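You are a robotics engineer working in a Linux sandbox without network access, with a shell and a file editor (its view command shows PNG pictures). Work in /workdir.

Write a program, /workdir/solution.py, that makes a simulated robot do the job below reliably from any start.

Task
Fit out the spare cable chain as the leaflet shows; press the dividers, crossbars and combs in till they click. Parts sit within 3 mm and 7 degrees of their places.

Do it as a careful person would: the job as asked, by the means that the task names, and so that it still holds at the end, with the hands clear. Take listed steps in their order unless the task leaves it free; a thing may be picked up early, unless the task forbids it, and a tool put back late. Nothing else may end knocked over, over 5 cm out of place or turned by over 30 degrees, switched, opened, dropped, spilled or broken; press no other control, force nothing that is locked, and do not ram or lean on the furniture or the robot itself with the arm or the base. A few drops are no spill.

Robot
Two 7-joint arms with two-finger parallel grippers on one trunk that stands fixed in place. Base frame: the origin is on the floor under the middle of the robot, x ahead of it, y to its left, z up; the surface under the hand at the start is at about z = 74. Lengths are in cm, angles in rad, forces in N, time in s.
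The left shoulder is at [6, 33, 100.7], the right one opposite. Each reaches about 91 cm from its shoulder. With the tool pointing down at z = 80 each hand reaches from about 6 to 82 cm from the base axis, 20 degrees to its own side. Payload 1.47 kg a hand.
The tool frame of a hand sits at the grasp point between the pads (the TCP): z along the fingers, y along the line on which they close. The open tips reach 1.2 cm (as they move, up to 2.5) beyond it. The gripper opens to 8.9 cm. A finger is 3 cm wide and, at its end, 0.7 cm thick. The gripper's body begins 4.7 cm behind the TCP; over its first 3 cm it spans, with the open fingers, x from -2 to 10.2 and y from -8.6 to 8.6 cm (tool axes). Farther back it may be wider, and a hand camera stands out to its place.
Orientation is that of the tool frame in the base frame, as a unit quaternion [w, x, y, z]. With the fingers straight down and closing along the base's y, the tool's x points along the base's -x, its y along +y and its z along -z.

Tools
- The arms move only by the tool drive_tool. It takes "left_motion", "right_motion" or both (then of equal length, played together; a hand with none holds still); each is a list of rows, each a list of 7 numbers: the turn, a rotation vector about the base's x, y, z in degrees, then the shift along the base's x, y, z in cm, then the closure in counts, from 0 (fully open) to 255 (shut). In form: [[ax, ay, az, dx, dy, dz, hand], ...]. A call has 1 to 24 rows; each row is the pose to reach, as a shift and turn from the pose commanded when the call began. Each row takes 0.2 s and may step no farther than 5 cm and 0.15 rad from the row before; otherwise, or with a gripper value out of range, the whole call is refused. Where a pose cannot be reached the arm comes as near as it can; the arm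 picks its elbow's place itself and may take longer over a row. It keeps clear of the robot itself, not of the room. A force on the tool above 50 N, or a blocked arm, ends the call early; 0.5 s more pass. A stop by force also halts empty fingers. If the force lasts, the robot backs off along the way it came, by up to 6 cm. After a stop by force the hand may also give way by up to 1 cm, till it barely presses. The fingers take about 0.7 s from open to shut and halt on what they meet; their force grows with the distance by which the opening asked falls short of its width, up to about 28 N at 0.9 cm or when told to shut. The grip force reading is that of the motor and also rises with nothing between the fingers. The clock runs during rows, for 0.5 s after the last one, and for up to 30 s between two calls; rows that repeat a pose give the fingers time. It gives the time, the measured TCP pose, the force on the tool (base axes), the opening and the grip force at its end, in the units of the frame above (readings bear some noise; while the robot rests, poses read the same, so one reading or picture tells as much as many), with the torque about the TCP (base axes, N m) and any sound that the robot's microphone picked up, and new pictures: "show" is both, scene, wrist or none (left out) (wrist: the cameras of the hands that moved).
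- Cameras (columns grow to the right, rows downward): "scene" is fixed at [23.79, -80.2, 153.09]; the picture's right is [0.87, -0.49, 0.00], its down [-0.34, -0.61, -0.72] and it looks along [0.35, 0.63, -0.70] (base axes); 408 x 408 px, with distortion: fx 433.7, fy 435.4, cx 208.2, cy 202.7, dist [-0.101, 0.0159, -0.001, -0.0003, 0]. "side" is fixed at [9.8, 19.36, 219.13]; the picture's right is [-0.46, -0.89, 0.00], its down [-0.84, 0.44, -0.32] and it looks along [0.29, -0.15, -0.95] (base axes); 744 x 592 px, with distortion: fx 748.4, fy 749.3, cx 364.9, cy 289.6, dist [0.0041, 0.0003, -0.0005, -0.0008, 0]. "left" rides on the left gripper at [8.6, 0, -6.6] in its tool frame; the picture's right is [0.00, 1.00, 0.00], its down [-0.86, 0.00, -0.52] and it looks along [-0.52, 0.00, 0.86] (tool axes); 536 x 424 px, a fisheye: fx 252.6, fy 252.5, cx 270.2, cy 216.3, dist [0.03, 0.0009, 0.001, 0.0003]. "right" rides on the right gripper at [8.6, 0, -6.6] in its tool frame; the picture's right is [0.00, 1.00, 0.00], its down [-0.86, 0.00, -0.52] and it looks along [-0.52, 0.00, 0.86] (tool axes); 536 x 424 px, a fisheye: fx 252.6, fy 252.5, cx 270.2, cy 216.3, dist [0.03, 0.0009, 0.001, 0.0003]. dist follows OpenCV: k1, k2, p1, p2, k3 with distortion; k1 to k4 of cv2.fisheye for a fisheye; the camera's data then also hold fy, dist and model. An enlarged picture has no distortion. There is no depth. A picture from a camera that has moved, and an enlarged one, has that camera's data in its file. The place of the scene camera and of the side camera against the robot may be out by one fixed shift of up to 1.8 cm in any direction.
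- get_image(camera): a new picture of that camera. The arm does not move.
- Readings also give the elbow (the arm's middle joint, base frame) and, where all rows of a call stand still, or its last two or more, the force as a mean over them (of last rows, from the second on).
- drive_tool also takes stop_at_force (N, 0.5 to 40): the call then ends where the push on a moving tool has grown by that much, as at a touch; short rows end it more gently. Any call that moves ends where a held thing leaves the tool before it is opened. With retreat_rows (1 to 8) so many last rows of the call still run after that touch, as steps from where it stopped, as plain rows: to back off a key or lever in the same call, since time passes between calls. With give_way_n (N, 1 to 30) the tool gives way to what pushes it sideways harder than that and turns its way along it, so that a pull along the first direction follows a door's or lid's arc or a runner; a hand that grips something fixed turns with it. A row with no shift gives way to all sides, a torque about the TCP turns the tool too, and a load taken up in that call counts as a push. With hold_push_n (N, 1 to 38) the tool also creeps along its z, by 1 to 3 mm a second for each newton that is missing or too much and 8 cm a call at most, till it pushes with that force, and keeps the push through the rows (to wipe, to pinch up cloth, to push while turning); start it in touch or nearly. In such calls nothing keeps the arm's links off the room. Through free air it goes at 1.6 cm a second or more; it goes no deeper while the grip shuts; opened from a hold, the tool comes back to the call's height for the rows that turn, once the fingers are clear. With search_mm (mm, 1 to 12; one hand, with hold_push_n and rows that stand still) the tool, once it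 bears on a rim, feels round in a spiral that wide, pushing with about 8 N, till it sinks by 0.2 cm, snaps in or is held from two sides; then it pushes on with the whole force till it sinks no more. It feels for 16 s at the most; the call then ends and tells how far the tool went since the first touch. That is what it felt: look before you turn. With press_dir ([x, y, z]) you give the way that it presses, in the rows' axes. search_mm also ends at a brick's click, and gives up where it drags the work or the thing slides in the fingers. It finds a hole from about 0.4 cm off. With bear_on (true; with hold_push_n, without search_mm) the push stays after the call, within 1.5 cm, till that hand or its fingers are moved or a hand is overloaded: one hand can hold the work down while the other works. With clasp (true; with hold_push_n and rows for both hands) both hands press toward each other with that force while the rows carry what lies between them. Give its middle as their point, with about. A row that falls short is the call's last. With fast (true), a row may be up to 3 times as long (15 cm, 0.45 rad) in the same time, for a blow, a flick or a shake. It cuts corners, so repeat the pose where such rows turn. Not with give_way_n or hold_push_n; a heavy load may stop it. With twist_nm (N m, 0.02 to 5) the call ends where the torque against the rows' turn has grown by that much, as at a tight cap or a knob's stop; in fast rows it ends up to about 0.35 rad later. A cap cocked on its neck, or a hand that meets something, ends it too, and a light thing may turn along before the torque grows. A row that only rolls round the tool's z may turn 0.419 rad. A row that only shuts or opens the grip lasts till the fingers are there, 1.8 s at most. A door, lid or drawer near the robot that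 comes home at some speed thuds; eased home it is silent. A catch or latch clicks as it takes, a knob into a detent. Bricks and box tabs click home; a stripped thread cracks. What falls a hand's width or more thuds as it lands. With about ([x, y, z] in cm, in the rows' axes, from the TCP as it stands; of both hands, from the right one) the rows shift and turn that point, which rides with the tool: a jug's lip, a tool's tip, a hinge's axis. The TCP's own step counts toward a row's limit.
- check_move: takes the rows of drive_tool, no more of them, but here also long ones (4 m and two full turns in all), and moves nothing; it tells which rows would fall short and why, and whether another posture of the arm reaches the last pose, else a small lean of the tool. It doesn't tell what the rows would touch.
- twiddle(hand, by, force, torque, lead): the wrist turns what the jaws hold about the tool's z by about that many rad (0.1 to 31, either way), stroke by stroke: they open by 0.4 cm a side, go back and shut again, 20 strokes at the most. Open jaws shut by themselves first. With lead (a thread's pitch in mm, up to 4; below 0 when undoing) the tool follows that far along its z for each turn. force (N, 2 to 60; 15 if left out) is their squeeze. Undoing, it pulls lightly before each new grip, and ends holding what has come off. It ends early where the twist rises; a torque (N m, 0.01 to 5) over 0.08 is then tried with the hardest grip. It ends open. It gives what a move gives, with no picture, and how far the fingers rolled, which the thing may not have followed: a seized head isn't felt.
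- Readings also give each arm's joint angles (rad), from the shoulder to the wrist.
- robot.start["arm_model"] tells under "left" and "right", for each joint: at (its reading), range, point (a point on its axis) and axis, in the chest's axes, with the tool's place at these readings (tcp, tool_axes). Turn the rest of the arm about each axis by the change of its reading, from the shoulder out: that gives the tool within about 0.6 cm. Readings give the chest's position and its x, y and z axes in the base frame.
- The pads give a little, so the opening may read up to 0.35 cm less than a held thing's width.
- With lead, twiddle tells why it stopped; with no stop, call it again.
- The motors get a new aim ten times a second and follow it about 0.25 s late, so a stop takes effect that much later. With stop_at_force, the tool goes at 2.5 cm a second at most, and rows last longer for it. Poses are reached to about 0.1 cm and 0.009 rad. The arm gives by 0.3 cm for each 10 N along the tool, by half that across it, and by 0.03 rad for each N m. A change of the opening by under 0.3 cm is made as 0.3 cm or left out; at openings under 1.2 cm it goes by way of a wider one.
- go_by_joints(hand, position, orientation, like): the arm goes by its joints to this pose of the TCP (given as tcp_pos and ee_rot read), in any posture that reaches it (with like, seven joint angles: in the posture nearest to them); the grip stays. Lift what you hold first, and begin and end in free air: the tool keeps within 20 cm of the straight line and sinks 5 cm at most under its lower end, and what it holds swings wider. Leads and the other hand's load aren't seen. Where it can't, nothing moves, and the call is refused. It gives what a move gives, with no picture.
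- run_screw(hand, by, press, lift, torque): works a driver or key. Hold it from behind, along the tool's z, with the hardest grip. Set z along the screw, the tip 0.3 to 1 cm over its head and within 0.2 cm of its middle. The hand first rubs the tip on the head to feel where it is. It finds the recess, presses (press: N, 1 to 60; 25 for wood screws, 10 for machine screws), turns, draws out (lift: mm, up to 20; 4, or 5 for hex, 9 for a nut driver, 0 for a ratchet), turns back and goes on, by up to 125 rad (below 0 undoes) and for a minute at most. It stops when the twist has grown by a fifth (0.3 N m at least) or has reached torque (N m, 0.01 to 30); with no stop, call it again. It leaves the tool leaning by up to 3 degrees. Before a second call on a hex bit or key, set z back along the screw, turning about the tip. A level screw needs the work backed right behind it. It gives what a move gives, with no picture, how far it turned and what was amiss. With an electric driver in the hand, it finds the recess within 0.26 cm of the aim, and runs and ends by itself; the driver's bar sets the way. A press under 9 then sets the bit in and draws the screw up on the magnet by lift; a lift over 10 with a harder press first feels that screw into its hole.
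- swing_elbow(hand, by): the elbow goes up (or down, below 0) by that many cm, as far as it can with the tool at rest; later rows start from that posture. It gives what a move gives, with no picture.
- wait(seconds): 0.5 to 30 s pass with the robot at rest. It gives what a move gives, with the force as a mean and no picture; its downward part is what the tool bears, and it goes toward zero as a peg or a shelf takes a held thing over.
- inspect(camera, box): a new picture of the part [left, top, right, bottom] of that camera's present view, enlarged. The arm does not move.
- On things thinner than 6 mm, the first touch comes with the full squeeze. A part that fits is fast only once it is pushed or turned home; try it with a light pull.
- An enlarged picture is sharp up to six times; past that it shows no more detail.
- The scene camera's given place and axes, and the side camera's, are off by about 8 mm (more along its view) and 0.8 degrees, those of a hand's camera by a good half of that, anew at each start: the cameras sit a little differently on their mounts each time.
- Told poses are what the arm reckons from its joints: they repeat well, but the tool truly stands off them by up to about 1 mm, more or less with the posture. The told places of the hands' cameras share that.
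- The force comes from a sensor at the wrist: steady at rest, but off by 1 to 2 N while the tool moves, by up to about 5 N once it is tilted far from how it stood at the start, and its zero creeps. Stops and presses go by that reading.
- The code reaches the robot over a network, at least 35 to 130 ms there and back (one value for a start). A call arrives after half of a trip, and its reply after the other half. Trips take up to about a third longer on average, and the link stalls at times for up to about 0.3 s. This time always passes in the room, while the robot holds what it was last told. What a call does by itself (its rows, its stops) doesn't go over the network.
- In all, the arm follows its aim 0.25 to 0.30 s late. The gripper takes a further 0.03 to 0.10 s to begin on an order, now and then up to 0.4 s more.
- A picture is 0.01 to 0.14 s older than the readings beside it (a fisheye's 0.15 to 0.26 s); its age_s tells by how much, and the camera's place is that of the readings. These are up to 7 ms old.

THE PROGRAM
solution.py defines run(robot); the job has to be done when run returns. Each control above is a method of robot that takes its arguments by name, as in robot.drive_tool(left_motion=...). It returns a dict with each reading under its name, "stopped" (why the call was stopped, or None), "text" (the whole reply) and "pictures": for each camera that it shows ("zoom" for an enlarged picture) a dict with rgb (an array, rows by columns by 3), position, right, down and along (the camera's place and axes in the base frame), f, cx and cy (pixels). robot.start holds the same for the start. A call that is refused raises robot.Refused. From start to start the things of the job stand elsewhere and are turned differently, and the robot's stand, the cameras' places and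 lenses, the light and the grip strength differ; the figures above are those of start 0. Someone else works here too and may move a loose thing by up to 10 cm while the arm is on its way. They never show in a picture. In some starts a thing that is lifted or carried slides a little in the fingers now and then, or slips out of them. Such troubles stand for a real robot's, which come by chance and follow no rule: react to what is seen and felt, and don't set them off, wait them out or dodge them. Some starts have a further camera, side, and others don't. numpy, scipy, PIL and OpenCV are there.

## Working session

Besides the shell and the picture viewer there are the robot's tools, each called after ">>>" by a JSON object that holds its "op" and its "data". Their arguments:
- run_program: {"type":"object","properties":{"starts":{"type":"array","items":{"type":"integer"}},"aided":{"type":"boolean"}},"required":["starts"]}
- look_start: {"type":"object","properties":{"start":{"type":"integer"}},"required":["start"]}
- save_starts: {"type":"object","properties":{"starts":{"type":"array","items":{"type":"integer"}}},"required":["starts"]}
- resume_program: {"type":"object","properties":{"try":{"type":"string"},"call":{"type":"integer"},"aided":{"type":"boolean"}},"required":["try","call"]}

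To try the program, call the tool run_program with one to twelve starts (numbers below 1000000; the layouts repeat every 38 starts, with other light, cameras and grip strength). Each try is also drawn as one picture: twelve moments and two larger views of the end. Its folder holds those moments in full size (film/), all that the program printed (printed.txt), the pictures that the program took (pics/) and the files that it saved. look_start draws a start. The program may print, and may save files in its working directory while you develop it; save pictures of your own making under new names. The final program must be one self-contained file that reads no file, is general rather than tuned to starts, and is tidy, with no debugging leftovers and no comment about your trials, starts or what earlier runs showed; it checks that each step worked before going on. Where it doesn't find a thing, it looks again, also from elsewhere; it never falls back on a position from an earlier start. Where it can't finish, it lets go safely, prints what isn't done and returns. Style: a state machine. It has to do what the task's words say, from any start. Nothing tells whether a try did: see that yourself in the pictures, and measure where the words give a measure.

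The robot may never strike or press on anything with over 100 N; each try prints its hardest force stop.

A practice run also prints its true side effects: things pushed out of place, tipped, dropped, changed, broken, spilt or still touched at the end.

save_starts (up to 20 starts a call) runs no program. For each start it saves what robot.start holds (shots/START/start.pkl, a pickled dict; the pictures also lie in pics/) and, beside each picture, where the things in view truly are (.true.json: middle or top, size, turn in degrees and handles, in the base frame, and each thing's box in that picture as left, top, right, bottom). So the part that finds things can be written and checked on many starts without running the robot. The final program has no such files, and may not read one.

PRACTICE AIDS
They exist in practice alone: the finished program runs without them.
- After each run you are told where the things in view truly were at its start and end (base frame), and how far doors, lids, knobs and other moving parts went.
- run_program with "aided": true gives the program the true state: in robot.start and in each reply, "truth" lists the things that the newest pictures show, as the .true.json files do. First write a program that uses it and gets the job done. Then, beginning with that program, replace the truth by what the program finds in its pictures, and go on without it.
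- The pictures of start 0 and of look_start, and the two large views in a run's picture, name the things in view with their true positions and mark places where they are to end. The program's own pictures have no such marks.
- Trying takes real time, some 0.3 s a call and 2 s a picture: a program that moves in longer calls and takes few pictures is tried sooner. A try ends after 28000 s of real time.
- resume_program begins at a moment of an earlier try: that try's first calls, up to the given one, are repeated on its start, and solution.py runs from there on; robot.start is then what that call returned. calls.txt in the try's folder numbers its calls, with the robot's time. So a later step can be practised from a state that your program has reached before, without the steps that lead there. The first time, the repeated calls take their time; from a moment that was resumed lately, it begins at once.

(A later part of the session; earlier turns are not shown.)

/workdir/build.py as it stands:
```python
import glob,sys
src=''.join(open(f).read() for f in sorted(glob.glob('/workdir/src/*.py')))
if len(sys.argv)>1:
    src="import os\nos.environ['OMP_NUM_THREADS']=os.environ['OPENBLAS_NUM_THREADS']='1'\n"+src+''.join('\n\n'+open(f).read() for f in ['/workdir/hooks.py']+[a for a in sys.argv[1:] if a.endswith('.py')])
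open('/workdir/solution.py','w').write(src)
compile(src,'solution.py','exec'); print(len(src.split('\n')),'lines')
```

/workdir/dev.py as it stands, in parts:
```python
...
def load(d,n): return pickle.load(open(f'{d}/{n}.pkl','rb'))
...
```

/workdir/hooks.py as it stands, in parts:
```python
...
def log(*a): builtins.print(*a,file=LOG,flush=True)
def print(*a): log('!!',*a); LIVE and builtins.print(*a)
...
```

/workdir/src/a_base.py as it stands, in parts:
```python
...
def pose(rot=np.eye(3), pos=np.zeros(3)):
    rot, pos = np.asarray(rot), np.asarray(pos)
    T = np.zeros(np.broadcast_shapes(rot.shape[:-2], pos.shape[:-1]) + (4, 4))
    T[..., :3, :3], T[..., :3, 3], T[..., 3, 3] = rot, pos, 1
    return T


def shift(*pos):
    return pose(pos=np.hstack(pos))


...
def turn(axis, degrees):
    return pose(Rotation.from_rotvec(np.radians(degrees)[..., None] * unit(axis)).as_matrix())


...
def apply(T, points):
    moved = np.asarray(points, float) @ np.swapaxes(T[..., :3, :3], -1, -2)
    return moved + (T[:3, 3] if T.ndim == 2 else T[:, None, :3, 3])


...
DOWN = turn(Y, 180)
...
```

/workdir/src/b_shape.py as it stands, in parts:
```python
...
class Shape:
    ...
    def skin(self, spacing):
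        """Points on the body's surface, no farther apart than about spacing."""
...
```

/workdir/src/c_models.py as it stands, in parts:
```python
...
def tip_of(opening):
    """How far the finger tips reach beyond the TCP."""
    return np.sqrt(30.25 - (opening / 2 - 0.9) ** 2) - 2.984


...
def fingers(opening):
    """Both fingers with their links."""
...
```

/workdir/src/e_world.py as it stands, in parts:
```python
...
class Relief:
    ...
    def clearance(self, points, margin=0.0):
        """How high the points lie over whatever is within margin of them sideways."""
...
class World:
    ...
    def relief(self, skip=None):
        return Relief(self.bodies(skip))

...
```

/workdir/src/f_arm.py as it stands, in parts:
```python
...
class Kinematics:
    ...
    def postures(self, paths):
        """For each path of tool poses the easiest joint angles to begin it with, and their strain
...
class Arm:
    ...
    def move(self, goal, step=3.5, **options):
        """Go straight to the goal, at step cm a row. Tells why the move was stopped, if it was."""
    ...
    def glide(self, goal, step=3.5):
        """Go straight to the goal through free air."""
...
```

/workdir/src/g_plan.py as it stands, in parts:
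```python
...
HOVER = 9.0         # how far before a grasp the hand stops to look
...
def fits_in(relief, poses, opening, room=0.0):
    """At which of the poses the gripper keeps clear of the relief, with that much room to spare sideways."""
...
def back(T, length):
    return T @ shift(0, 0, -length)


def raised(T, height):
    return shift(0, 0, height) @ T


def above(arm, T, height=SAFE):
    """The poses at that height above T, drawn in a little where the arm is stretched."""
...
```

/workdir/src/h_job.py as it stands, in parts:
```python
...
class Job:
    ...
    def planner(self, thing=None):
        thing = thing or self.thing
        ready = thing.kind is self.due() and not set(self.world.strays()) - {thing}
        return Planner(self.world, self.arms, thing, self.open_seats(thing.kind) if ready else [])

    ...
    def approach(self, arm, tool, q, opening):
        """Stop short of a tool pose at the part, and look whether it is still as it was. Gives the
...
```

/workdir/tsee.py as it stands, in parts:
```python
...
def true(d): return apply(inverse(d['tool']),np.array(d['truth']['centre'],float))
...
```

```bash
cd /workdir && cat rp.py && cat hooks.py && cat rs.sh lg.sh && cat x.py && cat t10.py && ls runs | tail -20
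```

```text
# replay helper: exec(open('rp.py').read()); job=replay(run,call,until)
OFFLINE=True
exec(open('/workdir/dv.py').read()); exec(compile(open('/workdir/hooks.py').read(),'hooks.py','exec')); hook_states()
class Done(BaseException): pass
def rundir(r): return sorted(glob.glob('/workdir/runs/%03d_start%s'%(int(str(r).split('_')[0]),str(r).split('_')[1]+'' if '_' in str(r) else '*')))[0]
def tape(r):
    out=[]
    with open(rundir(r)+'/tape.pkl','rb') as f:
        try:
            while True: out.append(pickle.load(f))
        except EOFError: pass
    return out
def unpackr(r): return {**r,'pictures':{k:{**p,'rgb':cv2.imdecode(p['rgb'],1)} for k,p in r['pictures'].items()}}
class Tape:
    class Refused(Exception): pass
    def __init__(s,r,n,until): s.t=[e for e in tape(r) if e[0]>n or (e[0]==n and isinstance(e[2],str))]; s.until=until; s.last=None
    def __getattr__(s,tool):
        def f(**a):
            if not s.t or s.t[0][0]>s.until: raise Done('end of tape')
            if tool=='drive_tool' and s.t[0][1]!=tool and s.last: return {**s.last,'stopped':None,'text':''}
            while tool!='drive_tool' and s.t[0][1]=='drive_tool' and len(s.t)>1: s.t.pop(0)
            n,t,r=s.t.pop(0); NCALL[0]=n-(not isinstance(r,str)); s.last=r
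            if t!=tool: raise Done('diverged at %d: %s instead of %s'%(n,tool,t))
            if isinstance(r,str): raise s.Refused(r)
            return unpackr(r)
        return f
def state(r,n,name='',until=9999):
    f=[f for f in sorted(glob.glob(rundir(r)+'/st/*%s.pkl'%name),key=os.path.getmtime) if int(os.path.basename(f)[:4])<=n]
    n0=int(os.path.basename(f[-1])[:4]); f=[g for g in f if int(os.path.basename(g)[:4])==n0][0]
    return load_state(f,Tape(r,n0,until))
def replay(r,n,until,name=''):
    job=state(r,n,name,until)
    try: job.run()
    except Done as e: log(e)
    return job
def showfits(fits=None,size=420,cols=4,gamma=.6,out='v/a.png'):
    ims=[]
    for n,name,f in FITS if fits is None else fits:
        for k,v in enumerate(f.views):
            im=overlay(v,[(f.shapes[k] if isinstance(f.shapes,list) else f.shapes,f.T)],gamma,size/v.size.max()); cv2.putText(im,'%d %s %.2f'%(n,name,f.score),(2,14),0,.5,(255,0,255),1); ims.append(im[:size,:size])
    mont(ims,out,min(cols,len(ims)))
def topview(W,centre,r=14,extra=(),px=420):
    R=W.relief(); u,v=((np.array(centre[:2])-AREA[0])/R.CELL).astype(int); n=int(r/R.CELL)
    H=np.pad(R.heights,n,constant_values=73)[v:v+2*n,u:u+2*n]; im=cv2.applyColorMap(np.clip((H-73.5)*60,0,255).astype(np.uint8),cv2.COLORMAP_VIRIDIS); im=cv2.resize(im,(px,px),interpolation=cv2.INTER_NEAREST)
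    for pts,col in extra:
        q=((pts[:,:2]-np.array(centre[:2])+r)*px/2/r).astype(np.int32); cv2.polylines(im,[cv2.convexHull(q)],True,col,1)
    return np.ascontiguousarray(im[::-1])
def nudgeview(job,d,r=14):
    t=job.thing; tp=probes(0)[0][0]
    return topview(job.world,t.place,r,[(apply(d[2],tp),(0,0,255)),(apply(d[3],tp),(0,128,255))]+[(apply(d[5],s),(255,255,255)) for s in t.shape.solids])
import pickle,time,sys,traceback,io,builtins
np.set_printoptions(precision=2,suppress=True,linewidth=220)
cv2.setNumThreads(1)
LIVE=not globals().get('OFFLINE')
LOG=open('log.txt','w') if LIVE else sys.stdout
TAPE=open('tape.pkl','wb') if LIVE else None
def log(*a): builtins.print(*a,file=LOG,flush=True)
def print(*a): log('!!',*a); LIVE and builtins.print(*a)
_call=Link.call; NCALL=[0]; NPIC=[0]; TRUTH={}
def packr(r):
    r=dict(r); r['pictures']={k:{**p,'rgb':cv2.imencode('.png',p['rgb'],[cv2.IMWRITE_PNG_COMPRESSION,1])[1]} for k,p in (r.get('pictures') or {}).items()}; return r
def call(self,tool,**a):
    try: r=_call(self,tool,**a)
    except Setback as e:
        log('#-',tool,'REFUSED',e)
        if LIVE: pickle.dump((NCALL[0],tool,str(e)),TAPE); TAPE.flush()
        raise
    NCALL[0]+=1
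    if LIVE: pickle.dump((NCALL[0],tool,packr(r)),TAPE); TAPE.flush()
    h=a.get('hand') or a.get('camera') or ('left' if 'left_motion' in a else 'right' if 'right_motion' in a else None)
    extra=[t for t in r['text'].split('\n') if t and not t.startswith(('left','right','chest','time_s','truth','stopped'))]
    R=self.readings
    if tool=='inspect': NPIC[0]+=1; log('#%d'%NCALL[0],'pic',h,a['box'])
    elif h: log('#%d'%NCALL[0],'%.0f'%R['time_s'],tool[:5],h[0],len(a.get(h+'_motion',[])),{k:v for k,v in a.items() if k not in('hand','position','orientation','like','left_motion','right_motion')} or '',R[h+'_tcp_pos'],'F',R[h+'_force'],'w',R[h+'_width'],R[h+'_grip_force'],(r['stopped'] or '')[:200],*extra)
    elif extra: log('#%d'%NCALL[0],tool,*extra)
    return r
Link.call=call
NAMES={'divider':'chain divider','shelf':'chain shelf','crossbar':'chain crossbar','comb':'tie comb','leaflet':'cable chain leaflet'}
def truth_of(kind,p):
    c=[(np.linalg.norm(np.array(u['centre'])-p),i,u) for i,u in enumerate(JOB[0].link.readings.get('truth') or []) if u['name']==NAMES.get(kind.name,kind.name)] if JOB else []
    if not c: return ''
    u=min(c)[2]; return 'truth-d %s tilt %s'%(np.array(u['centre'])-p,u.get('tilt'))
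JOB=[]
def pp(T): return '%s r%s'%(T[:3,3],np.degrees(untwist(T)[:3]).round(1))
def dd(A,B): return 'd%s r%s'%((B-A)[:3,3],np.degrees(untwist(B@inverse(A))[:3]).round(1))
def wrap(cls,name,after):
    f=getattr(cls,name)
    def g(*a,**k):
        t0=time.process_time(); two=bool(after.__kwdefaults__); pre=after(None,*a) if two else None
        r=f(*a,**k); m=after(r,*a,pre=pre) if two else after(r,*a)
        log('   ',name,m,'(%.1fs)'%(time.process_time()-t0)); return r
    g.__name__=name; setattr(cls,name,g)
LASTFIT=[None]; _fe=fit_edges; FITS=[]
def fit_edges(shapes,T,views,*a):
    r=_fe(shapes,T,views,*a); LASTFIT[0]=r; r.views=views; r.shapes=shapes; return r
def keep(name,r):
    if not LIVE and r is not None: FITS.append((NCALL[0],name,r))
def _see(r,self,view,hold,c): keep('see',r); return '%.2f n%d %s hold %s'%(r.score,r.count,dd(hold,r.T),r.T[:3,3])+' '+(truth_of(JOB[0].thing.kind,(JOB[0].arm.T@r.T)[:3,3]) if JOB else '')
wrap(Pinch,'see',_see)
def _ver(r,self,thing,T,*a): keep('verify',r); return r and '%.2f n%d %s %s'%(r.score,r.count,dd(T,r.T),truth_of(thing.kind,r.T[:3,3]))
wrap(World,'verify',_ver)
def _rel(r,self,thing,*a,pre=None):
    if pre is None: return [thing.T.copy()]
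    return '%s %.2f %s at %s tilt %.0f %s'%(r,getattr(thing,'score',0),dd(pre[0],thing.T),thing.place,angle(thing.T[:3,2],Z),truth_of(thing.kind,thing.place))
wrap(World,'relocate',_rel)
def _rc(r,self,views,place,*a,pre=None):
    if pre is None: return [self.chain.copy()]
    keep('chain',LASTFIT[0]); return '%s %.2f n%d moved %s now %s'%(r,LASTFIT[0].score,LASTFIT[0].count,apply(self.chain@inverse(pre[0]),place)-place,pp(self.chain))
wrap(World,'refit_chain',_rc)
wrap(World,'update',lambda r,self,v:(None if self.chain is None else pp(self.chain),len(self.things),' | '.join('%s %s %.2f'%(t.kind.name[:5],t.place.round(1),getattr(t,'score',0)) for t in self.things if t.seat is None) if len(v)>4 else ''))
wrap(Planner,'pick',lambda p,self:p and '%s %s pinch%d cost %.1f gap %.1f tilt %.0f bite %.2f'%(p.arm.hand,p.sequel,PINCHES[self.kind].index(p.pinch),p.cost,p.opening-p.pinch.width,angle((self.thing.T@p.grasp)[:3,2],-Z),p.pinch.rate(p.grasp[None])[0][0]))
wrap(Planner,'nudge',lambda d,self:d and ('cost %.1f'%d[0],d[1].hand,(d[3]-d[2])[:2,3].round(1),'tilt %.0f'%angle(d[2][:3,2],-Z),'moves',(d[5]-self.thing.T)[:2,3].round(1),'turn %.0f'%gap(d[5],self.thing.T)[1]))
def _consts():
    C={k:v for k,v in globals().items() if isinstance(v,(Shape,Kind)) or k=='MOUNT'}
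    C.update({f'{k.name}{i}':p for k,ps in PINCHES.items() for i,p in enumerate(ps)}); C.update({k.name:k for k in FIXTURES})
    C.update({k:v for k,v in globals().items() if isinstance(v,type) and v.__module__==Job.__module__})
    return C
class _P(pickle.Pickler):
    def persistent_id(s,o): return 'ROBOT' if o is s.robot else s.ids.get(id(o))
    def reducer_override(s,o):
        if isinstance(o,View): return View,(o.rgb,o.f,o.centre,o.T,[],o.white)
        return NotImplemented
class _U(pickle.Unpickler):
    def persistent_load(s,k): return s.robot if k=='ROBOT' else s.C[k]
def save_state(job):
    os.makedirs('st',exist_ok=True); d=dict(job.__dict__); d['state']=job.state.__name__; pics=job.link.readings.pop('pictures',None)
    with open('st/%04d_%s.pkl'%(NCALL[0],d['state']),'wb') as f:
        p=_P(f); p.robot=job.link.robot; p.ids={id(v):k for k,v in _consts().items()}; p.dump((d,NCALL[0],RANDOM.bit_generator.state))
def load_state(path,robot):
    u=_U(open(path,'rb')); u.robot=robot; u.C=_consts(); d,NCALL[0],RANDOM.bit_generator.state=u.load()
    for t in d['world'].things: t.__dict__.setdefault('jams',[])
    job=Job.__new__(Job); job.__dict__.update(d); job.state=getattr(job,d['state']); JOB[:]=[job]; return job
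def _state(name):
    f=getattr(Job,name)
    def g(self):
        if LIVE: save_state(self)
        log('==',name,self.thing.kind.name if self.thing else '','call',NCALL[0],'cpu %.0f'%time.process_time(),'setbacks',self.setbacks)
        if STOP and STOP(self,name) or (LIVE and NCALL[0]>CAP): log('STOPPED'); return None
        return f(self)
    g.__name__=name; setattr(Job,name,g)
STOP=None; CAP=1700; RESUME=None
def hook_states():
    for n in 'calibrate survey choose locate decide pick nudge revisit put_down measure hand_over lay carry align insert press let_go push check recover review finish clear'.split():
        if hasattr(Job,n): _state(n)
def run(robot):
    hook_states()
    job=load_state(RESUME,robot) if RESUME else Job(robot); JOB[:]=[job]
    try: job.run()
    except Exception: log(traceback.format_exc()); raise
    finally: log('END cpu %.0f calls %d pics %d clicks %d'%(time.process_time(),NCALL[0],NPIC[0],job.link.clicks))
#!/bin/bash
# rs.sh RUN CALL STATE CAP : build a resume version
cat > x.py <<EOT
RESUME='/workdir/runs/$1/st/$(printf %04d $2)_$3.pkl'; CAP=$4
_ls=load_state
def load_state(p,r):
    j=_ls(p,r); j.setbacks=0
    for t in j.world.things: t.setbacks=0
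    return j
$5
EOT
ls /workdir/runs/$1/st/$(printf %04d $2)_$3.pkl && python build.py x.py
#!/bin/bash
# lg.sh RUN [all]  : condensed log
d=/workdir/runs/$1; [ -d $d ] || d=$(ls -d /workdir/runs/$1* | tail -1)
if [ -z "$2" ]; then grep -v "^#" $d/log.txt | cut -c1-230; else awk -v a=$2 -v b=$3 '/^#[0-9]/{n=substr($1,2)+0} n>=a&&n<=b' $d/log.txt | grep -v " pic " | sed 's/stopped in row \([0-9]*\) ([a-z]* hand): /STOP\1 /; s/the force on the tool changed by as much as was asked.*got/force/; s/; the commanded pose is now the measured one//; s/.stop_at_force./sf/' | cut -c1-260; fi
# practice only: let parts go at chosen moments, to practise finding and picking them up again
XR=np.random.default_rng(int(time.time()*1000)%100000); XN={}
XPLAN={('shelf',0):['measure','carry','align'],('shelf',1):['align','insert','insert']}
def _inject(name):
    f=getattr(Job,name)
    def g(self):
        k=self.thing.kind; n=k.count-len(self.open_seats(k)); key=(k.name,n)
        if key in XPLAN and k is self.due():
            if key not in XN: XN[key]=XR.choice(XPLAN[key])
            if XN[key]==name:
                XN[key]=None; log('!! XDROP',key,name); self.arm.jaws(self.arm.opening+1.5); self.arm.glide(raised(self.arm.aim,3)); self.arm.jaws(0)
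                raise Setback('let go for practice')
        return f(self)
    g.__name__=name; setattr(Job,name,g)
for _n in ('measure','carry','align','insert','hand_over'): _inject(_n)
STOP=lambda job,name: name=='choose' and job.due() is CROSSBARS
exec(open('rp.py').read()); ims=[]
for r,n in [a.split(':') for a in sys.argv[1:]]:
    job=state(r,int(n),'decide'); t=job.thing; t.misses=[]; t.setbacks=0
    log(r,n,t.kind.name,apply(inverse(job.world.chain),t.place),t.place,'tilt',angle(t.T[:3,2],Z))
    P=job.planner(); P.pick(); d=P.nudge()
    if d: ims.append(nudgeview(job,d,t.shape.radius*2.5)); t.T=P.relief.settled(t.shape,d[5][None])[0]; job.planner().pick()
mont(ims,'v/a.png',min(3,len(ims)))
026_start9
027_start29
028_start11
028_start14
028_start16
028_start17
028_start23
028_start26
028_start27
028_start28
028_start3
028_start30
028_start32
028_start6
029_start44
029_start49
029_start51
029_start64
029_start68
029_start72
```

```bash
cd /workdir && python build.py dev && ls runs/029_start72/st | sed -n 1,60p | tr '\n' ' '; echo; ./lg.sh 029_start72 | sed -n 1,80p
```

```text
2467 lines
0000_calibrate.pkl 0024_survey.pkl 0073_choose.pkl 0073_locate.pkl 0081_decide.pkl 0081_nudge.pkl 0094_locate.pkl 0103_decide.pkl 0103_nudge.pkl 0115_locate.pkl 0124_decide.pkl 0124_pick.pkl 0135_recover.pkl 0137_locate.pkl 0144_choose.pkl 0144_decide.pkl 0144_locate.pkl 0144_recover.pkl 0151_decide.pkl 0151_nudge.pkl 0165_locate.pkl 0174_decide.pkl 0174_recover.pkl 0174_survey.pkl 0223_choose.pkl 0223_locate.pkl 0231_choose.pkl 0231_decide.pkl 0231_locate.pkl 0231_recover.pkl 0238_decide.pkl 0238_locate.pkl 0238_recover.pkl 0245_choose.pkl 0245_decide.pkl 0245_locate.pkl 0245_recover.pkl 0252_decide.pkl 0252_locate.pkl 0252_recover.pkl 0259_decide.pkl 0259_recover.pkl 0259_survey.pkl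 0308_choose.pkl 0308_locate.pkl 0317_decide.pkl 0317_locate.pkl 0317_recover.pkl 0324_choose.pkl 0324_decide.pkl 0324_locate.pkl 0324_recover.pkl 0332_decide.pkl 0332_locate.pkl 0332_recover.pkl 0339_choose.pkl 0339_decide.pkl 0339_locate.pkl 0339_recover.pkl 0346_decide.pkl 
== calibrate  call 0 cpu 0 setbacks 0
== survey  call 24 cpu 1 setbacks 0
    update ('[61.28 15.04 74.  ] r[ 0.  0. -0.]', 16, 'leafl [94.4 14.1 74. ] 0.68 | divid [ 70.7 -15.4  74. ] 0.80 | comb  [76.3 15.1 74. ] 0.49 | shelf [ 77.5 -18.6  76.1] 0.95 | shelf [ 77.4 -11.9  76.1] 0.80 | comb [46.5 12.3 
== choose  call 73 cpu 9 setbacks 0
== locate divider call 73 cpu 9 setbacks 0
    refit_chain True 0.68 n653 moved [ 0.06  0.03 -0.04] now [61.33 15.07 73.97] r[ 0.  0. -0.] (0.1s)
    relocate True 0.75 d[ 0.04  0.07 -0.05] r[ 30.9 165.1 -62.3] at [58.38  4.01 75.29] tilt 74 truth-d [ 0.12 -0.11  0.21] tilt 74 (0.6s)
== decide divider call 81 cpu 10 setbacks 0
    pick None (0.6s)
    nudge ('cost 28.7', 'left', array([-1.7, -1. ]), 'tilt 5', 'moves', array([-0.3,  0. ]), 'turn 7') (1.3s)
== nudge divider call 81 cpu 11 setbacks 0
    verify 0.84 n250 d[ 0.   -0.11  0.  ] r[-0.5  0.4 -0.2] truth-d [ 0.12 -0.01  0.21] tilt 74 (0.0s)
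== locate divider call 94 cpu 12 setbacks 0.5
    refit_chain True 0.70 n658 moved [ 0.03 -0.02  0.  ] now [61.36 15.05 73.97] r[ 0. -0.  0.] (0.1s)
    relocate True 0.69 d[-0.02 -0.12  0.01] r[-3.2  2.3  1.5] at [58.12  3.94 75.3 ] tilt 71 truth-d [ 0.08 -0.04  0.2 ] tilt 70 (0.6s)
== decide divider call 103 cpu 12 setbacks 0.5
    pick None (0.0s)
    nudge ('cost 28.4', 'left', array([-1.4,  1.4]), 'tilt 6', 'moves', array([-0.2,  0.7]), 'turn 2') (1.2s)
== nudge divider call 103 cpu 14 setbacks 0.5
    verify 0.95 n172 d[ 0.1   0.01 -0.  ] r[-0.2 -0.   0.2] truth-d [-0.02 -0.05  0.2 ] tilt 70 (0.0s)
== locate divider call 115 cpu 14 setbacks 1.0
    refit_chain True 0.71 n677 moved [-0.02  0.01 -0.01] now [61.34 15.06 73.96] r[0. 0. 0.] (0.1s)
    relocate True 0.66 d[-0.04  0.06  0.23] r[15.4  5.4 -1.1] at [57.88  4.73 75.53] tilt 86 truth-d [ 0.12 -0.13 -0.23] tilt 78 (2.1s)
== decide divider call 124 cpu 16 setbacks 1.0
    pick left lay pinch3 cost 15.4 gap 0.8 tilt 11 bite 0.16 (0.2s)
    nudge ('cost 7.6', 'right', array([ 0., -2.]), 'tilt 14', 'moves', array([ 0. , -1.1]), 'turn 2') (1.2s)
== pick divider call 124 cpu 17 setbacks 1.0
    verify 0.65 n235 d[ 0.06 -0.01 -0.  ] r[ 0.3 -0.1  0.2] truth-d [ 0.06 -0.12 -0.22] tilt 78 (0.0s)
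!! pick: the jaws shut to 3.8 cm on the divider, not to 4.4
== recover divider call 135 cpu 18 setbacks 2.0
== locate divider call 137 cpu 18 setbacks 2.0
    refit_chain True 0.72 n681 moved [-0.01  0.02  0.01] now [61.33 15.08 73.97] r[0. 0. 0.] (0.1s)
    relocate True 0.64 d[ 0.    0.1  -0.11] r[-3.6  1.5  2.4] at [57.88  4.83 75.42] tilt 83 truth-d [ 0.12 -0.13 -0.12] tilt 78 (1.8s)
== decide divider call 144 cpu 20 setbacks 2.0
    pick None (0.0s)
    nudge None (1.0s)
!! decide: no way to get at the divider
== recover divider call 144 cpu 21 setbacks 3.0
== choose divider call 144 cpu 21 setbacks 3.0
== locate divider call 144 cpu 21 setbacks 3.0
    refit_chain True 0.72 n679 moved [ 0.02  0.03 -0.01] now [61.35 15.11 73.96] r[ 0.  -0.   0.1] (0.1s)
    relocate True 0.69 d[ 0.03  0.03 -0.29] r[-1.6 -5.5  1.5] at [57.91  4.86 75.13] tilt 81 truth-d [ 0.09 -0.16  0.17] tilt 78 (0.6s)
== decide divider call 151 cpu 22 setbacks 3.0
    pick None (0.0s)
    nudge ('cost 32.6', 'left', array([-0.5, -1.9]), 'tilt 6', 'moves', array([-0.1, -0. ]), 'turn 4') (1.1s)
== nudge divider call 151 cpu 23 setbacks 3.0
    verify 0.87 n114 d[ 0.11 -0.03 -0.  ] r[-0.8 -0.1  0.7] truth-d [-0.02 -0.13  0.18] tilt 78 (0.0s)
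== locate divider call 165 cpu 23 setbacks 3.5
    refit_chain True 0.74 n673 moved [-0.03 -0.02 -0.01] now [61.32 15.08 73.95] r[0. 0. 0.] (0.1s)
    relocate True 0.65 d[-0.02  0.01 -0.08] r[ 1.5 -2.6  0.1] at [57.8   4.84 75.23] tilt 82 truth-d [ 0.1  -0.04  0.07] tilt 79 (0.6s)
== decide divider call 174 cpu 24 setbacks 3.5
    pick None (0.0s)
    nudge None (0.8s)
!! decide: no way to get at the divider
== recover divider call 174 cpu 24 setbacks 4.5
== survey divider call 174 cpu 24 setbacks 4.5
    update ('[61.32 15.08 73.95] r[0. 0. 0.]', 16, 'leafl [94.4 14.1 74. ] 0.68 | divid [ 70.7 -15.4  74. ] 0.80 | comb  [76.3 15.1 74. ] 0.49 | shelf [ 77.5 -18.6  76.1] 0.95 | shelf [ 77.4 -11.9  76.1] 0.80 | comb [46.5 12.3 74.
== choose divider call 223 cpu 26 setbacks 4.5
== locate divider call 223 cpu 26 setbacks 4.5
    refit_chain True 0.73 n674 moved [ 0.02 -0.01  0.01] now [61.34 15.07 73.96] r[ 0. -0.  0.] (0.1s)
    relocate True 0.66 d[ 0.01 -0.01 -0.  ] r[ 0.1 -0.4  0.1] at [57.82  4.83 75.23] tilt 82 truth-d [ 0.08 -0.03  0.07] tilt 79 (0.6s)
== decide divider call 231 cpu 27 setbacks 4.5
    pick None (0.0s)
    nudge None (0.9s)
!! decide: no way to get at the divider
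== recover divider call 231 cpu 28 setbacks 5.5
== choose divider call 231 cpu 28 setbacks 5.5
== locate divider call 231 cpu 28 setbacks 5.5
    refit_chain True 0.72 n678 moved [ 0.01  0.01 -0.01] now [61.36 15.08 73.95] r[0. 0. 0.] (0.1s)
    relocate True 0.67 d[ 0.01  0.01 -0.02] r[-0.5  0.3  0. ] at [57.83  4.84 75.21] tilt 82 truth-d [ 0.07 -0.04  0.09] tilt 79 (0.6s)
== decide divider call 238 cpu 29 setbacks 5.5
    pick None (0.0s)
    nudge None (0.9s)
!! decide: no way to get at the divider
== recover divider call 238 cpu 30 setbacks 6.5
== locate divider call 238 cpu 30 setbacks 6.5
    refit_chain True 0.73 n677 moved [ 0.   -0.01 -0.01] now [61.36 15.07 73.95] r[ 0. -0.  0.] (0.1s)
    relocate True 0.70 d[ 0.   -0.01 -0.04] r[-0.1  0.3 -0.1] at [57.83  4.83 75.17] tilt 82 truth-d [ 0.07 -0.03  0.13] tilt 79 (0.6s)
== decide divider call 245 cpu 30 setbacks 6.5
    pick None (0.0s)
```

```bash
cd /workdir && ./lg.sh 029_start51 | sed -n '/call 3[4-9][0-9]/,$p' | head -70; ls runs/029_start51/st | tr '\n' ' '
```

```text
== choose  call 367 cpu 50 setbacks 1.5
== locate divider call 367 cpu 50 setbacks 1.5
    refit_chain True 0.87 n657 moved [-0.12  0.1  -0.03] now [56.36  0.1  73.97] r[-0.  0.  0.] (0.1s)
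    relocate True 0.77 d[-0.06 -0.11 -0.12] r[-14.3   0.5   0.4] at [53.16 -7.61 75.37] tilt 74 truth-d [ 0.14 -0.09  0.03] tilt 73 (1.5s)
== decide divider call 374 cpu 52 setbacks 1.5
    pick None (0.0s)
    nudge ('cost 28.7', 'left', array([-0.5, -1.9]), 'tilt 16', 'moves', array([ 0.1, -0.6]), 'turn 14') (1.2s)
== nudge divider call 374 cpu 53 setbacks 1.5
    verify None (0.0s)
== locate divider call 388 cpu 54 setbacks 2.0
    refit_chain True 0.83 n688 moved [ 0.01 -0.05 -0.04] now [56.37  0.05 73.93] r[-0.  -0.   0.1] (0.1s)
    relocate True 0.76 d[-0.26 -0.2  -0.22] r[-5.3  0.3  9.1] at [53.02 -8.36 75.15] tilt 79 truth-d [ 0.08 -0.04  0.15] tilt 79 (1.4s)
== decide divider call 399 cpu 55 setbacks 2.0
    pick None (0.0s)
    nudge None (0.8s)
!! decide: no way to get at the divider
== recover divider call 399 cpu 56 setbacks 3.0
== locate divider call 399 cpu 56 setbacks 3.0
    refit_chain True 0.81 n683 moved [-0.   -0.    0.04] now [56.37  0.04 73.97] r[-0.  0.  0.] (0.1s)
    relocate True 0.76 d[-0.  -0.   0.1] r[-0.2  0.1 -0. ] at [53.01 -8.36 75.24] tilt 80 truth-d [ 0.09 -0.04  0.06] tilt 79 (0.6s)
== decide divider call 406 cpu 57 setbacks 3.0
    pick None (0.0s)
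    nudge ('cost 7.6', 'left', array([0., 2.]), 'tilt 15', 'moves', array([0.1, 1.4]), 'turn 7') (1.0s)
== nudge divider call 406 cpu 58 setbacks 3.0
    verify 0.92 n268 d[ 0.07 -0.05  0.06] r[0.5 0.9 0.3] truth-d [ 0.02  0.01 -0.01] tilt 79 (0.0s)
== locate divider call 420 cpu 58 setbacks 3.5
    refit_chain True 0.87 n665 moved [-0.01  0.   -0.03] now [56.36  0.05 73.94] r[-0.  -0.   0.1] (0.1s)
    relocate True 0.77 d[-0.   -0.95 -0.29] r[ 3.1  0.6 -2. ] at [53.16 -7.85 75.27] tilt 76 truth-d [ 0.14 -0.05  0.13] tilt 76 (1.2s)
== decide divider call 430 cpu 60 setbacks 3.5
    pick None (0.0s)
    nudge ('cost 29.2', 'right', array([1.7, 1. ]), 'tilt 17', 'moves', array([0.7, 0. ]), 'turn 22') (1.1s)
== nudge divider call 430 cpu 61 setbacks 3.5
    verify 0.92 n267 d[-0.01 -0.06 -0.06] r[0.6 0.3 0.3] truth-d [0.15 0.01 0.19] tilt 76 (0.0s)
== locate divider call 442 cpu 61 setbacks 4.0
    refit_chain True 0.86 n684 moved [0.03 0.01 0.01] now [56.38  0.06 73.95] r[-0.   0.   0.1] (0.1s)
    relocate True 0.72 d[-0.61 -0.41 -0.03] r[-6.9 -1.4 22.9] at [53.25 -8.24 75.41] tilt 83 truth-d [ 0.05 -0.06 -0.11] tilt 78 (1.4s)
== decide divider call 450 cpu 62 setbacks 4.0
    pick None (0.0s)
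    nudge ('cost 6.6', 'right', array([0.5, 1.9]), 'tilt 4', 'moves', array([0. , 1.2]), 'turn 4') (1.1s)
== nudge divider call 450 cpu 64 setbacks 4.0
    verify 0.75 n112 d[-0.04  0.06 -0.  ] r[ 0.6  0.4 -1.1] truth-d [ 0.09 -0.12 -0.11] tilt 78 (0.0s)
== locate divider call 462 cpu 64 setbacks 4.5
    refit_chain True 0.82 n664 moved [-0.   -0.01 -0.  ] now [56.38  0.05 73.94] r[-0.  -0.   0.1] (0.1s)
    relocate True 0.69 d[-0.08 -1.19 -0.04] r[-0.1  1.8 -7.1] at [53.21 -8.21 75.45] tilt 83 truth-d [ 0.09  0.01 -0.15] tilt 78 (1.7s)
== decide divider call 470 cpu 66 setbacks 4.5
    pick None (0.0s)
    nudge ('cost 7.6', 'left', array([0., 2.]), 'tilt 9', 'moves', array([0. , 1.4]), 'turn 5') (1.1s)
== nudge divider call 470 cpu 67 setbacks 4.5
!! nudge: the left arm fell 0.4 cm and 0 degrees short
== recover divider call 475 cpu 67 setbacks 5.5
== choose divider call 476 cpu 67 setbacks 5.5
== locate divider call 476 cpu 67 setbacks 5.5
    refit_chain True 0.82 n691 moved [-0.05 -0.01  0.  ] now [56.33  0.04 73.94] r[-0.   0.   0.1] (0.1s)
    relocate True 0.66 d[-0.03 -0.02 -0.  ] r[-1.3 -0.7 -0.2] at [53.18 -8.23 75.45] tilt 84 truth-d [ 0.12  0.03 -0.15] tilt 78 (0.6s)
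== decide divider call 485 cpu 68 setbacks 5.5
    pick None (0.0s)
    nudge ('cost 8.0', 'left', array([0., 2.]), 'tilt 2', 'moves', array([0.1, 1.2]), 'turn 3') (1.2s)
== nudge divider call 485 cpu 69 setbacks 5.5
    verify 0.59 n278 d[ 0.23 -0.19  0.  ] r[ 0.6 -0.1  1. ] truth-d [-0.11  0.22 -0.15] tilt 78 (0.0s)
== locate divider call 498 cpu 69 setbacks 6.0
    refit_chain True 0.86 n662 moved [ 0.03  0.03 -0.01] now [56.37  0.06 73.94] r[-0. -0.  0.] (0.1s)
    relocate True 0.78 d[-0.1  -0.58 -0.17] r[ 9.9  1.8 -1.3] at [53.21 -7.67 75.28] tilt 74 truth-d [ 0.09 -0.03  0.12] tilt 74 (0.9s)
== decide divider call 507 cpu 70 setbacks 6.0
    pick None (0.0s)
    nudge ('cost 28.3', 'left', array([0., 2.]), 'tilt 0', 'moves', array([-0.3,  0.3]), 'turn 0') (1.1s)
== nudge divider call 507 cpu 71 setbacks 6.0
    verify 0.80 n251 d[ 0.1   0.06 -0.05] r[ 0.3 -0.   0.1] truth-d [-0.01 -0.09  0.17] tilt 74 (0.0s)
== locate divider call 520 cpu 71 setbacks 6.5
    refit_chain True 0.84 n664 moved [ 0.02 -0.    0.01] now [56.38  0.06 73.95] r[-0. -0.  0.] (0.1s)
    relocate True 0.55 d[-0.06 -0.18 -0.15] r[ 2.6 -0.1 -0.1] at [52.82 -7.53 75.31] tilt 72 truth-d [ 0.08 -0.07  0.19] tilt 71 (1.8s)
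0000_calibrate.pkl 0024_survey.pkl 0073_choose.pkl 0073_locate.pkl 0080_decide.pkl 0080_pick.pkl 0091_measure.pkl 0093_hand_over.pkl 0108_measure.pkl 0110_carry.pkl 0111_align.pkl 0118_insert.pkl 0120_press.pkl 0125_let_go.pkl 0128_check.pkl 0131_choose.pkl 0131_locate.pkl 0139_decide.pkl 0139_pick.pkl 0149_measure.pkl 0151_hand_over.pkl 0166_measure.pkl 0168_carry.pkl 0169_align.pkl 0176_insert.pkl 0178_press.pkl 0183_let_go.pkl 0186_check.pkl 0189_choose.pkl 0189_locate.pkl 0198_decide.pkl 0198_pick.pkl 0209_measure.pkl 0211_hand_over.pkl 0226_measure.pkl 0228_carry.pkl 0229_align.pkl 0236_insert.pkl 0238_press.pkl 0243_let_go.pkl 0246_check.pkl 0249_choose.pkl 0249_locate.pkl 0258_decide.pkl 0258_pick.pkl 0268_measure.pkl 0270_lay.pkl 0276_locate.pkl 0284_decide.pkl 0284_pick.pkl 0295_measure.pkl 0297_hand_over.pkl 0314_measure.pkl 0316_carry.pkl 0317_choose.pkl 0317_recover.pkl 0317_survey.pkl 0367_choose.pkl 0367_locate.pkl 0374_decide.pkl 0374_nudge.pkl 0388_locate.pkl 0399_decide.pkl 0399_locate.pkl 0399_recover.pkl 0406_decide.pkl 0406_nudge.pkl 0420_locate.pkl 0430_decide.pkl 0430_nudge.pkl 0442_locate.pkl 0450_decide.pkl 0450_nudge.pkl 0462_locate.pkl 0470_decide.pkl 0470_nudge.pkl 0475_recover.pkl 0476_choose.pkl 0476_locate.pkl 0485_decide.pkl 0485_nudge.pkl 0498_locate.pkl 0507_decide.pkl 0507_nudge.pkl 0520_locate.pkl 0529_decide.pkl 0529_nudge.pkl 0541_locate.pkl 0549_decide.pkl 0549_locate.pkl 0549_recover.pkl 0556_decide.pkl 0556_nudge.pkl 0570_locate.pkl 0579_decide.pkl 0579_recover.pkl 0579_survey.pkl 0629_choose.pkl 0629_locate.pkl 0637_decide.pkl 0637_locate.pkl 0637_recover.pkl 0645_choose.pkl 0645_decide.pkl 0645_locate.pkl 0645_recover.pkl 0652_decide.pkl 0652_nudge.pkl 0666_locate.pkl 0675_decide.pkl 0675_locate.pkl 0675_recover.pkl 0682_decide.pkl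 0682_recover.pkl 0682_survey.pkl 0732_choose.pkl 0732_locate.pkl 0739_decide.pkl 0739_locate.pkl 0739_recover.pkl 0746_choose.pkl 0746_decide.pkl 0746_locate.pkl 0746_recover.pkl 0753_decide.pkl 0753_locate.pkl 0753_recover.pkl 0760_choose.pkl 0760_decide.pkl 0760_locate.pkl 0760_recover.pkl 0767_decide.pkl 0767_recover.pkl 0767_survey.pkl 0817_choose.pkl 0817_locate.pkl 0824_choose.pkl 0824_decide.pkl 0824_finish.pkl 0824_recover.pkl 
```

```bash
cd /workdir && cat > xd.txt <<'EOF'
def _decide(self):
    thing=self.thing; P=self.planner(); whole=self.world.relief()
    arm=self.arms[0]
    mid=apply(thing.T,thing.shape.middle)
    best=None
    for dx in (0,0.2,0.4,0.6):
        for roll in (90,270,0,180):
            T=back(pose(pos=mid+[dx,0,0])@turn(Z,roll)@DOWN,tip_of(0))
            tips=fingers(0).skin(0.2); tips=apply(T,tips[tips[:,2]>tip_of(0)-2])
            T[2,3]-=whole.clearance(tips).min()
            ok=fits_in(P.relief,T[None],0)[0]
            q,s=arm.joints.postures(np.array([[above(arm,back(T,HOVER)),T]]))
            log(dx,roll,ok,s,T[:3,3])
            if ok and np.isfinite(s[0]) and best is None: best=T,q[0]
    T,q=best
    tool=self.approach(arm,T,q,0)
    arm.glide(back(tool,3.0)); arm.glide(back(tool,0.6))
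    arm.move(back(tool,-0.5),0.1,stop_at_force=3)
    arm.aim=arm.T
    arm.move(shift(3.0,0,0)@arm.aim,0.3,hold_push_n=XF,press_dir=[0,0,-1])
    arm.aim=arm.T
    arm.glide(raised(arm.aim,4))
    thing.T=shift(3,0,0)@thing.T
    Job.decide=_D[0]
    return self.locate
_D=[None]
_hs=hook_states
def hook_states():
    _hs(); _D[0]=Job.decide; _decide.__name__='decide'; Job.decide=_decide
XF=5
STOP=lambda job,name: name in('pick','nudge')
EOF
./rs.sh 029_start51 399 decide 440 "$(cat xd.txt)"
```

```text
/workdir/runs/029_start51/st/0399_decide.pkl
2506 lines
```

>>> {"op": "resume_program", "data": {"try": "029_start51", "call": 399, "aided": true}}

```text
start 51: the program ran to its end; ended at 549 s after 20 calls; force stops 0; side effects: none; picture: runs/030_start51/film.png
truly, at the start (base frame, cm): chain shelf middle [69.3, -28.0, 76.1], turned -95.0 degrees; chain shelf middle [68.7, -34.6, 76.1], turned -95.0 degrees; chain divider middle [44.0, 4.2, 74.4], turned -150.0 degrees; chain divider middle [30.6, -17.1, 74.4], turned -103.0 degrees; chain divider middle [77.3, -5.5, 74.4], turned -3.0 degrees; chain divider middle [59.9, -48.2, 74.4], turned 62.0 degrees; chain crossbar middle [34.1, 25.8, 74.7], turned 72.0 degrees; chain crossbar middle [45.8, 31.1, 74.7], turned 179.0 degrees; chain crossbar middle [58.1, 41.7, 74.7], turned 57.0 degrees; chain crossbar middle [77.7, 25.0, 74.7], turned 96.0 degrees; chain crossbar middle [62.4, 25.7, 74.7], turned -83.0 degrees; tie comb middle [72.9, 15.6, 74.6], turned -87.0 degrees; tie comb middle [70.6, -16.9, 74.6], turned 67.0 degrees; divider holder middle [62.2, -30.7, 74.9], turned -95.0 degrees; comb holder middle [71.0, 0.0, 74.8], turned -90.0 degrees
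truly, at the end (base frame, cm): chain shelf middle [69.3, -28.0, 76.1], turned -95.0 degrees; chain shelf middle [68.7, -34.6, 76.1], turned -95.0 degrees; chain divider middle [58.3, -6.2, 76.8], turned -90.0 degrees; chain divider middle [58.3, 6.2, 76.8], turned 90.0 degrees; chain divider middle [54.7, -8.8, 76.2], turned -87.0 degrees; chain divider middle [54.7, 6.2, 76.8], turned -90.0 degrees; chain crossbar middle [34.1, 25.8, 74.7], turned 72.0 degrees; chain crossbar middle [45.8, 31.1, 74.7], turned 179.0 degrees; chain crossbar middle [58.1, 41.7, 74.7], turned 57.0 degrees; chain crossbar middle [77.7, 25.0, 74.7], turned 96.0 degrees; chain crossbar middle [62.4, 25.7, 74.7], turned -83.0 degrees; tie comb middle [72.9, 15.6, 74.6], turned -87.0 degrees; tie comb middle [70.6, -16.9, 74.6], turned 67.0 degrees; divider holder middle [62.2, -30.7, 74.9], turned -95.0 degrees; comb holder middle [71.0, 0.0, 74.8], turned -90.0 degrees; cable chain leaflet middle [91.1, -0.8, 87.3], turned -88.0 degrees
Not done: 1 x divider
Not done: 2 x shelf
Not done: 5 x crossbar
Not done: 2 x comb
```

```bash
cd /workdir && cut -c1-300 runs/030_start51/log.txt; ls runs/030_start51/pics | tail; ./lg.sh 029_start72 | sed -n 3p | cut -c1-1000; grep -m1 update runs/029_start72/log.txt; ls shots | tr '\n' ' '
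```

```text
0 90 False [0.05] [52.97 -8.9  77.94]
0 270 False [0.1] [52.97 -8.9  77.94]
0 0 False [0.11] [52.97 -8.9  82.06]
0 180 False [0.04] [52.97 -8.9  82.06]
0.2 90 False [0.05] [53.17 -8.9  77.95]
0.2 270 False [0.1] [53.17 -8.9  77.95]
0.2 0 False [0.11] [53.17 -8.9  77.84]
0.2 180 False [0.04] [53.17 -8.9  77.84]
0.4 90 False [0.05] [53.37 -8.9  77.95]
0.4 270 False [0.1] [53.37 -8.9  77.95]
0.4 0 False [0.11] [53.37 -8.9  77.84]
0.4 180 False [0.04] [53.37 -8.9  77.84]
0.6 90 False [0.05] [53.57 -8.9  77.96]
0.6 270 False [0.1] [53.57 -8.9  77.96]
0.6 0 True [0.11] [53.57 -8.9  77.84]
0.6 180 True [0.04] [53.57 -8.9  77.84]
#400 522 go_by r 0  [35.93, -39.93, 100.01] F [-0.1, 0.0, -0.1] w 0.0 21.1 
#401 526 go_by l 0  [53.57, -8.82, 88.99] F [0.0, 0.2, -0.2] w 0.0 20.3 
#402 527 drive l 2  [53.56, -8.82, 88.98] F [-0.1, 0.1, -0.1] w 0.0 21.2 
#403 528 drive l 1  [53.61, -8.92, 86.87] F [0.1, -0.2, -0.3] w 0.0 21.4 
#405 pic left [211, 127, 336, 252]
    verify None (0.0s)
#406 531 drive l 2  [53.56, -8.9, 80.85] F [0.1, 0.5, -0.5] w 0.0 20.4 
#407 532 drive l 1  [53.57, -8.92, 78.44] F [0.1, -0.1, -0.5] w 0.0 21.1 
#408 534 drive l 11 {'stop_at_force': 3} [53.61, -8.96, 77.92] F [0.2, 0.2, -0.1] w 0.0 21.0 stopped in row 8 (left hand): the force on the tool changed by as much as was asked; the commanded pose now lies on the row's line, as far along as the tool got
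#409 537 drive l 10 {'hold_push_n': 5, 'press_dir': [0, 0, -1]} [56.59, -8.89, 77.65] F [0.4, 0.1, -0.1] w 0.0 21.0 
#410 538 drive l 2  [56.57, -8.91, 81.62] F [-0.1, 0.1, -0.7] w 0.0 21.2 
== locate divider call 410 cpu 1 setbacks 0
#411 540 drive l 3  [56.63, -8.91, 89.05] F [0.2, 0.1, -0.1] w 0.0 21.1 
#412 543 go_by l 0  [35.95, 40.01, 100.03] F [0.1, -0.1, 0.1] w 0.0 20.8 
#413 545 go_by r 0  [48.67, -9.63, 92.44] F [-0.2, 0.1, -0.5] w 0.0 20.6 
#414 546 drive r 1  [48.67, -9.74, 92.44] F [0.1, 0.6, -0.5] w 0.0 21.1 
#416 pic right [244, 71, 385, 212]
#417 548 drive r 3  [55.02, -16.14, 92.53] F [-0.4, -0.1, -0.3] w 0.0 20.8 
#419 pic right [156, 72, 296, 213]
    refit_chain True 0.80 n674 moved [0.04 0.02 0.02] now [56.41  0.07 73.95] r[-0.  0.  0.] (0.2s)
    relocate True 0.75 d[-1.44 -0.37  0.92] r[ 9.8 87.7 32.1] at [54.57 -8.73 76.07] tilt 68 truth-d [ 0.13 -0.07  0.13] tilt 68 (1.9s)
== decide divider call 419 cpu 3 setbacks 0
    pick right pass pinch2 cost 5.4 gap 0.8 tilt 7 bite 0.93 (3.7s)
== pick divider call 419 cpu 7 setbacks 0
STOPPED
!! Not done: 1 x divider
!! Not done: 2 x shelf
!! Not done: 5 x crossbar
!! Not done: 2 x comb
END cpu 7 calls 419 pics 3 clicks 3
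443_zoom.json
443_zoom.png
450_zoom.json
450_zoom.png
461_zoom.json
461_zoom.png
464_zoom.json
464_zoom.png
    update ('[61.28 15.04 74.  ] r[ 0.  0. -0.]', 16, 'leafl [94.4 14.1 74. ] 0.68 | divid [ 70.7 -15.4  74. ] 0.80 | comb  [76.3 15.1 74. ] 0.49 | shelf [ 77.5 -18.6  76.1] 0.95 | shelf [ 77.4 -11.9  76.1] 0.80 | comb [46.5 12.3 
    update ('[61.28 15.04 74.  ] r[ 0.  0. -0.]', 16, 'leafl [94.4 14.1 74. ] 0.68 | divid [ 70.7 -15.4  74. ] 0.80 | comb  [76.3 15.1 74. ] 0.49 | shelf [ 77.5 -18.6  76.1] 0.95 | shelf [ 77.4 -11.9  76.1] 0.80 | comb [46.5 12.3 74.6] 0.85 | comb [88.8 43.8 74.6] 0.84 | cross [42.2 40.8 74.7] 0.83 | cross [42.8 23.  74.7] 0.82 | cross [46.6 59.4 74.7] 0.80 | cross [55.1 47.9 74.7] 0.77 | cross [71.  57.8 74.7] 0.74 | divid [ 50.5 -28.2  74.5] 0.84 | divid [ 62.  -33.2  74.5] 0.81 | divid [58.3  3.9 75.3] 0.77 | divid [70.4 13.3 74.5] 0.76') (6.4s)
0 1 10 11 12 13 14 15 16 17 18 19 2 20 21 22 23 24 25 26 27 28 29 3 30 31 32 33 34 35 36 37 4 5 6 7 8 9 
```

```bash
cd /workdir && python - <<'EOF'
import json,glob
for f in sorted(glob.glob('shots/34/pics/*.true.json'))[:4]:
    d=json.load(open(f)); 
    things=d if isinstance(d,list) else d.get('things',d)
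    print(f,[(t['name'],t.get('centre') or t.get('middle')) for t in things if 'divider' in t['name']])
EOF
ls runs/029_start72; head -c 1500 runs/029_start72/printed.txt; ls runs | grep -E "start(34|72)$"
```

```text
shots/34/pics/000_left.true.json [('chain divider', [70.5, 13.3, 74.6]), ('chain divider', [62.1, -33.3, 74.4]), ('chain divider', [50.5, -28.2, 74.4]), ('chain divider', [58.5, 3.9, 75.5])]
shots/34/pics/000_right.true.json [('chain divider', [70.5, 13.3, 74.6]), ('chain divider', [62.1, -33.3, 74.4]), ('chain divider', [50.5, -28.2, 74.4]), ('chain divider', [58.5, 3.9, 75.5])]
shots/34/pics/000_scene.true.json [('chain divider', [70.5, 13.3, 74.6]), ('chain divider', [62.1, -33.3, 74.4]), ('chain divider', [50.5, -28.2, 74.4]), ('chain divider', [58.5, 3.9, 75.5])]
shots/34/pics/000_side.true.json [('chain divider', [70.5, 13.3, 74.6]), ('chain divider', [62.1, -33.3, 74.4]), ('chain divider', [50.5, -28.2, 74.4]), ('chain divider', [58.5, 3.9, 75.5])]
calls.txt
film
film.png
log.txt
pics
printed.txt
solution.py
st
tape.pkl
pick: the jaws shut to 3.8 cm on the divider, not to 4.4
decide: no way to get at the divider
decide: no way to get at the divider
decide: no way to get at the divider
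decide: no way to get at the divider
decide: no way to get at the divider
decide: no way to get at the divider
decide: no way to get at the divider
decide: no way to get at the divider
decide: no way to get at the divider
decide: no way to get at the divider
decide: no way to get at the divider
decide: no way to get at the divider
decide: no way to get at the divider
decide: no way to get at the divider
decide: no way to get at the divider
decide: no way to get at the divider
decide: no way to get at the divider
decide: no way to get at the divider
Not done: 4 x divider
Not done: 2 x shelf
Not done: 5 x crossbar
Not done: 2 x comb
025_start34
029_start72
```

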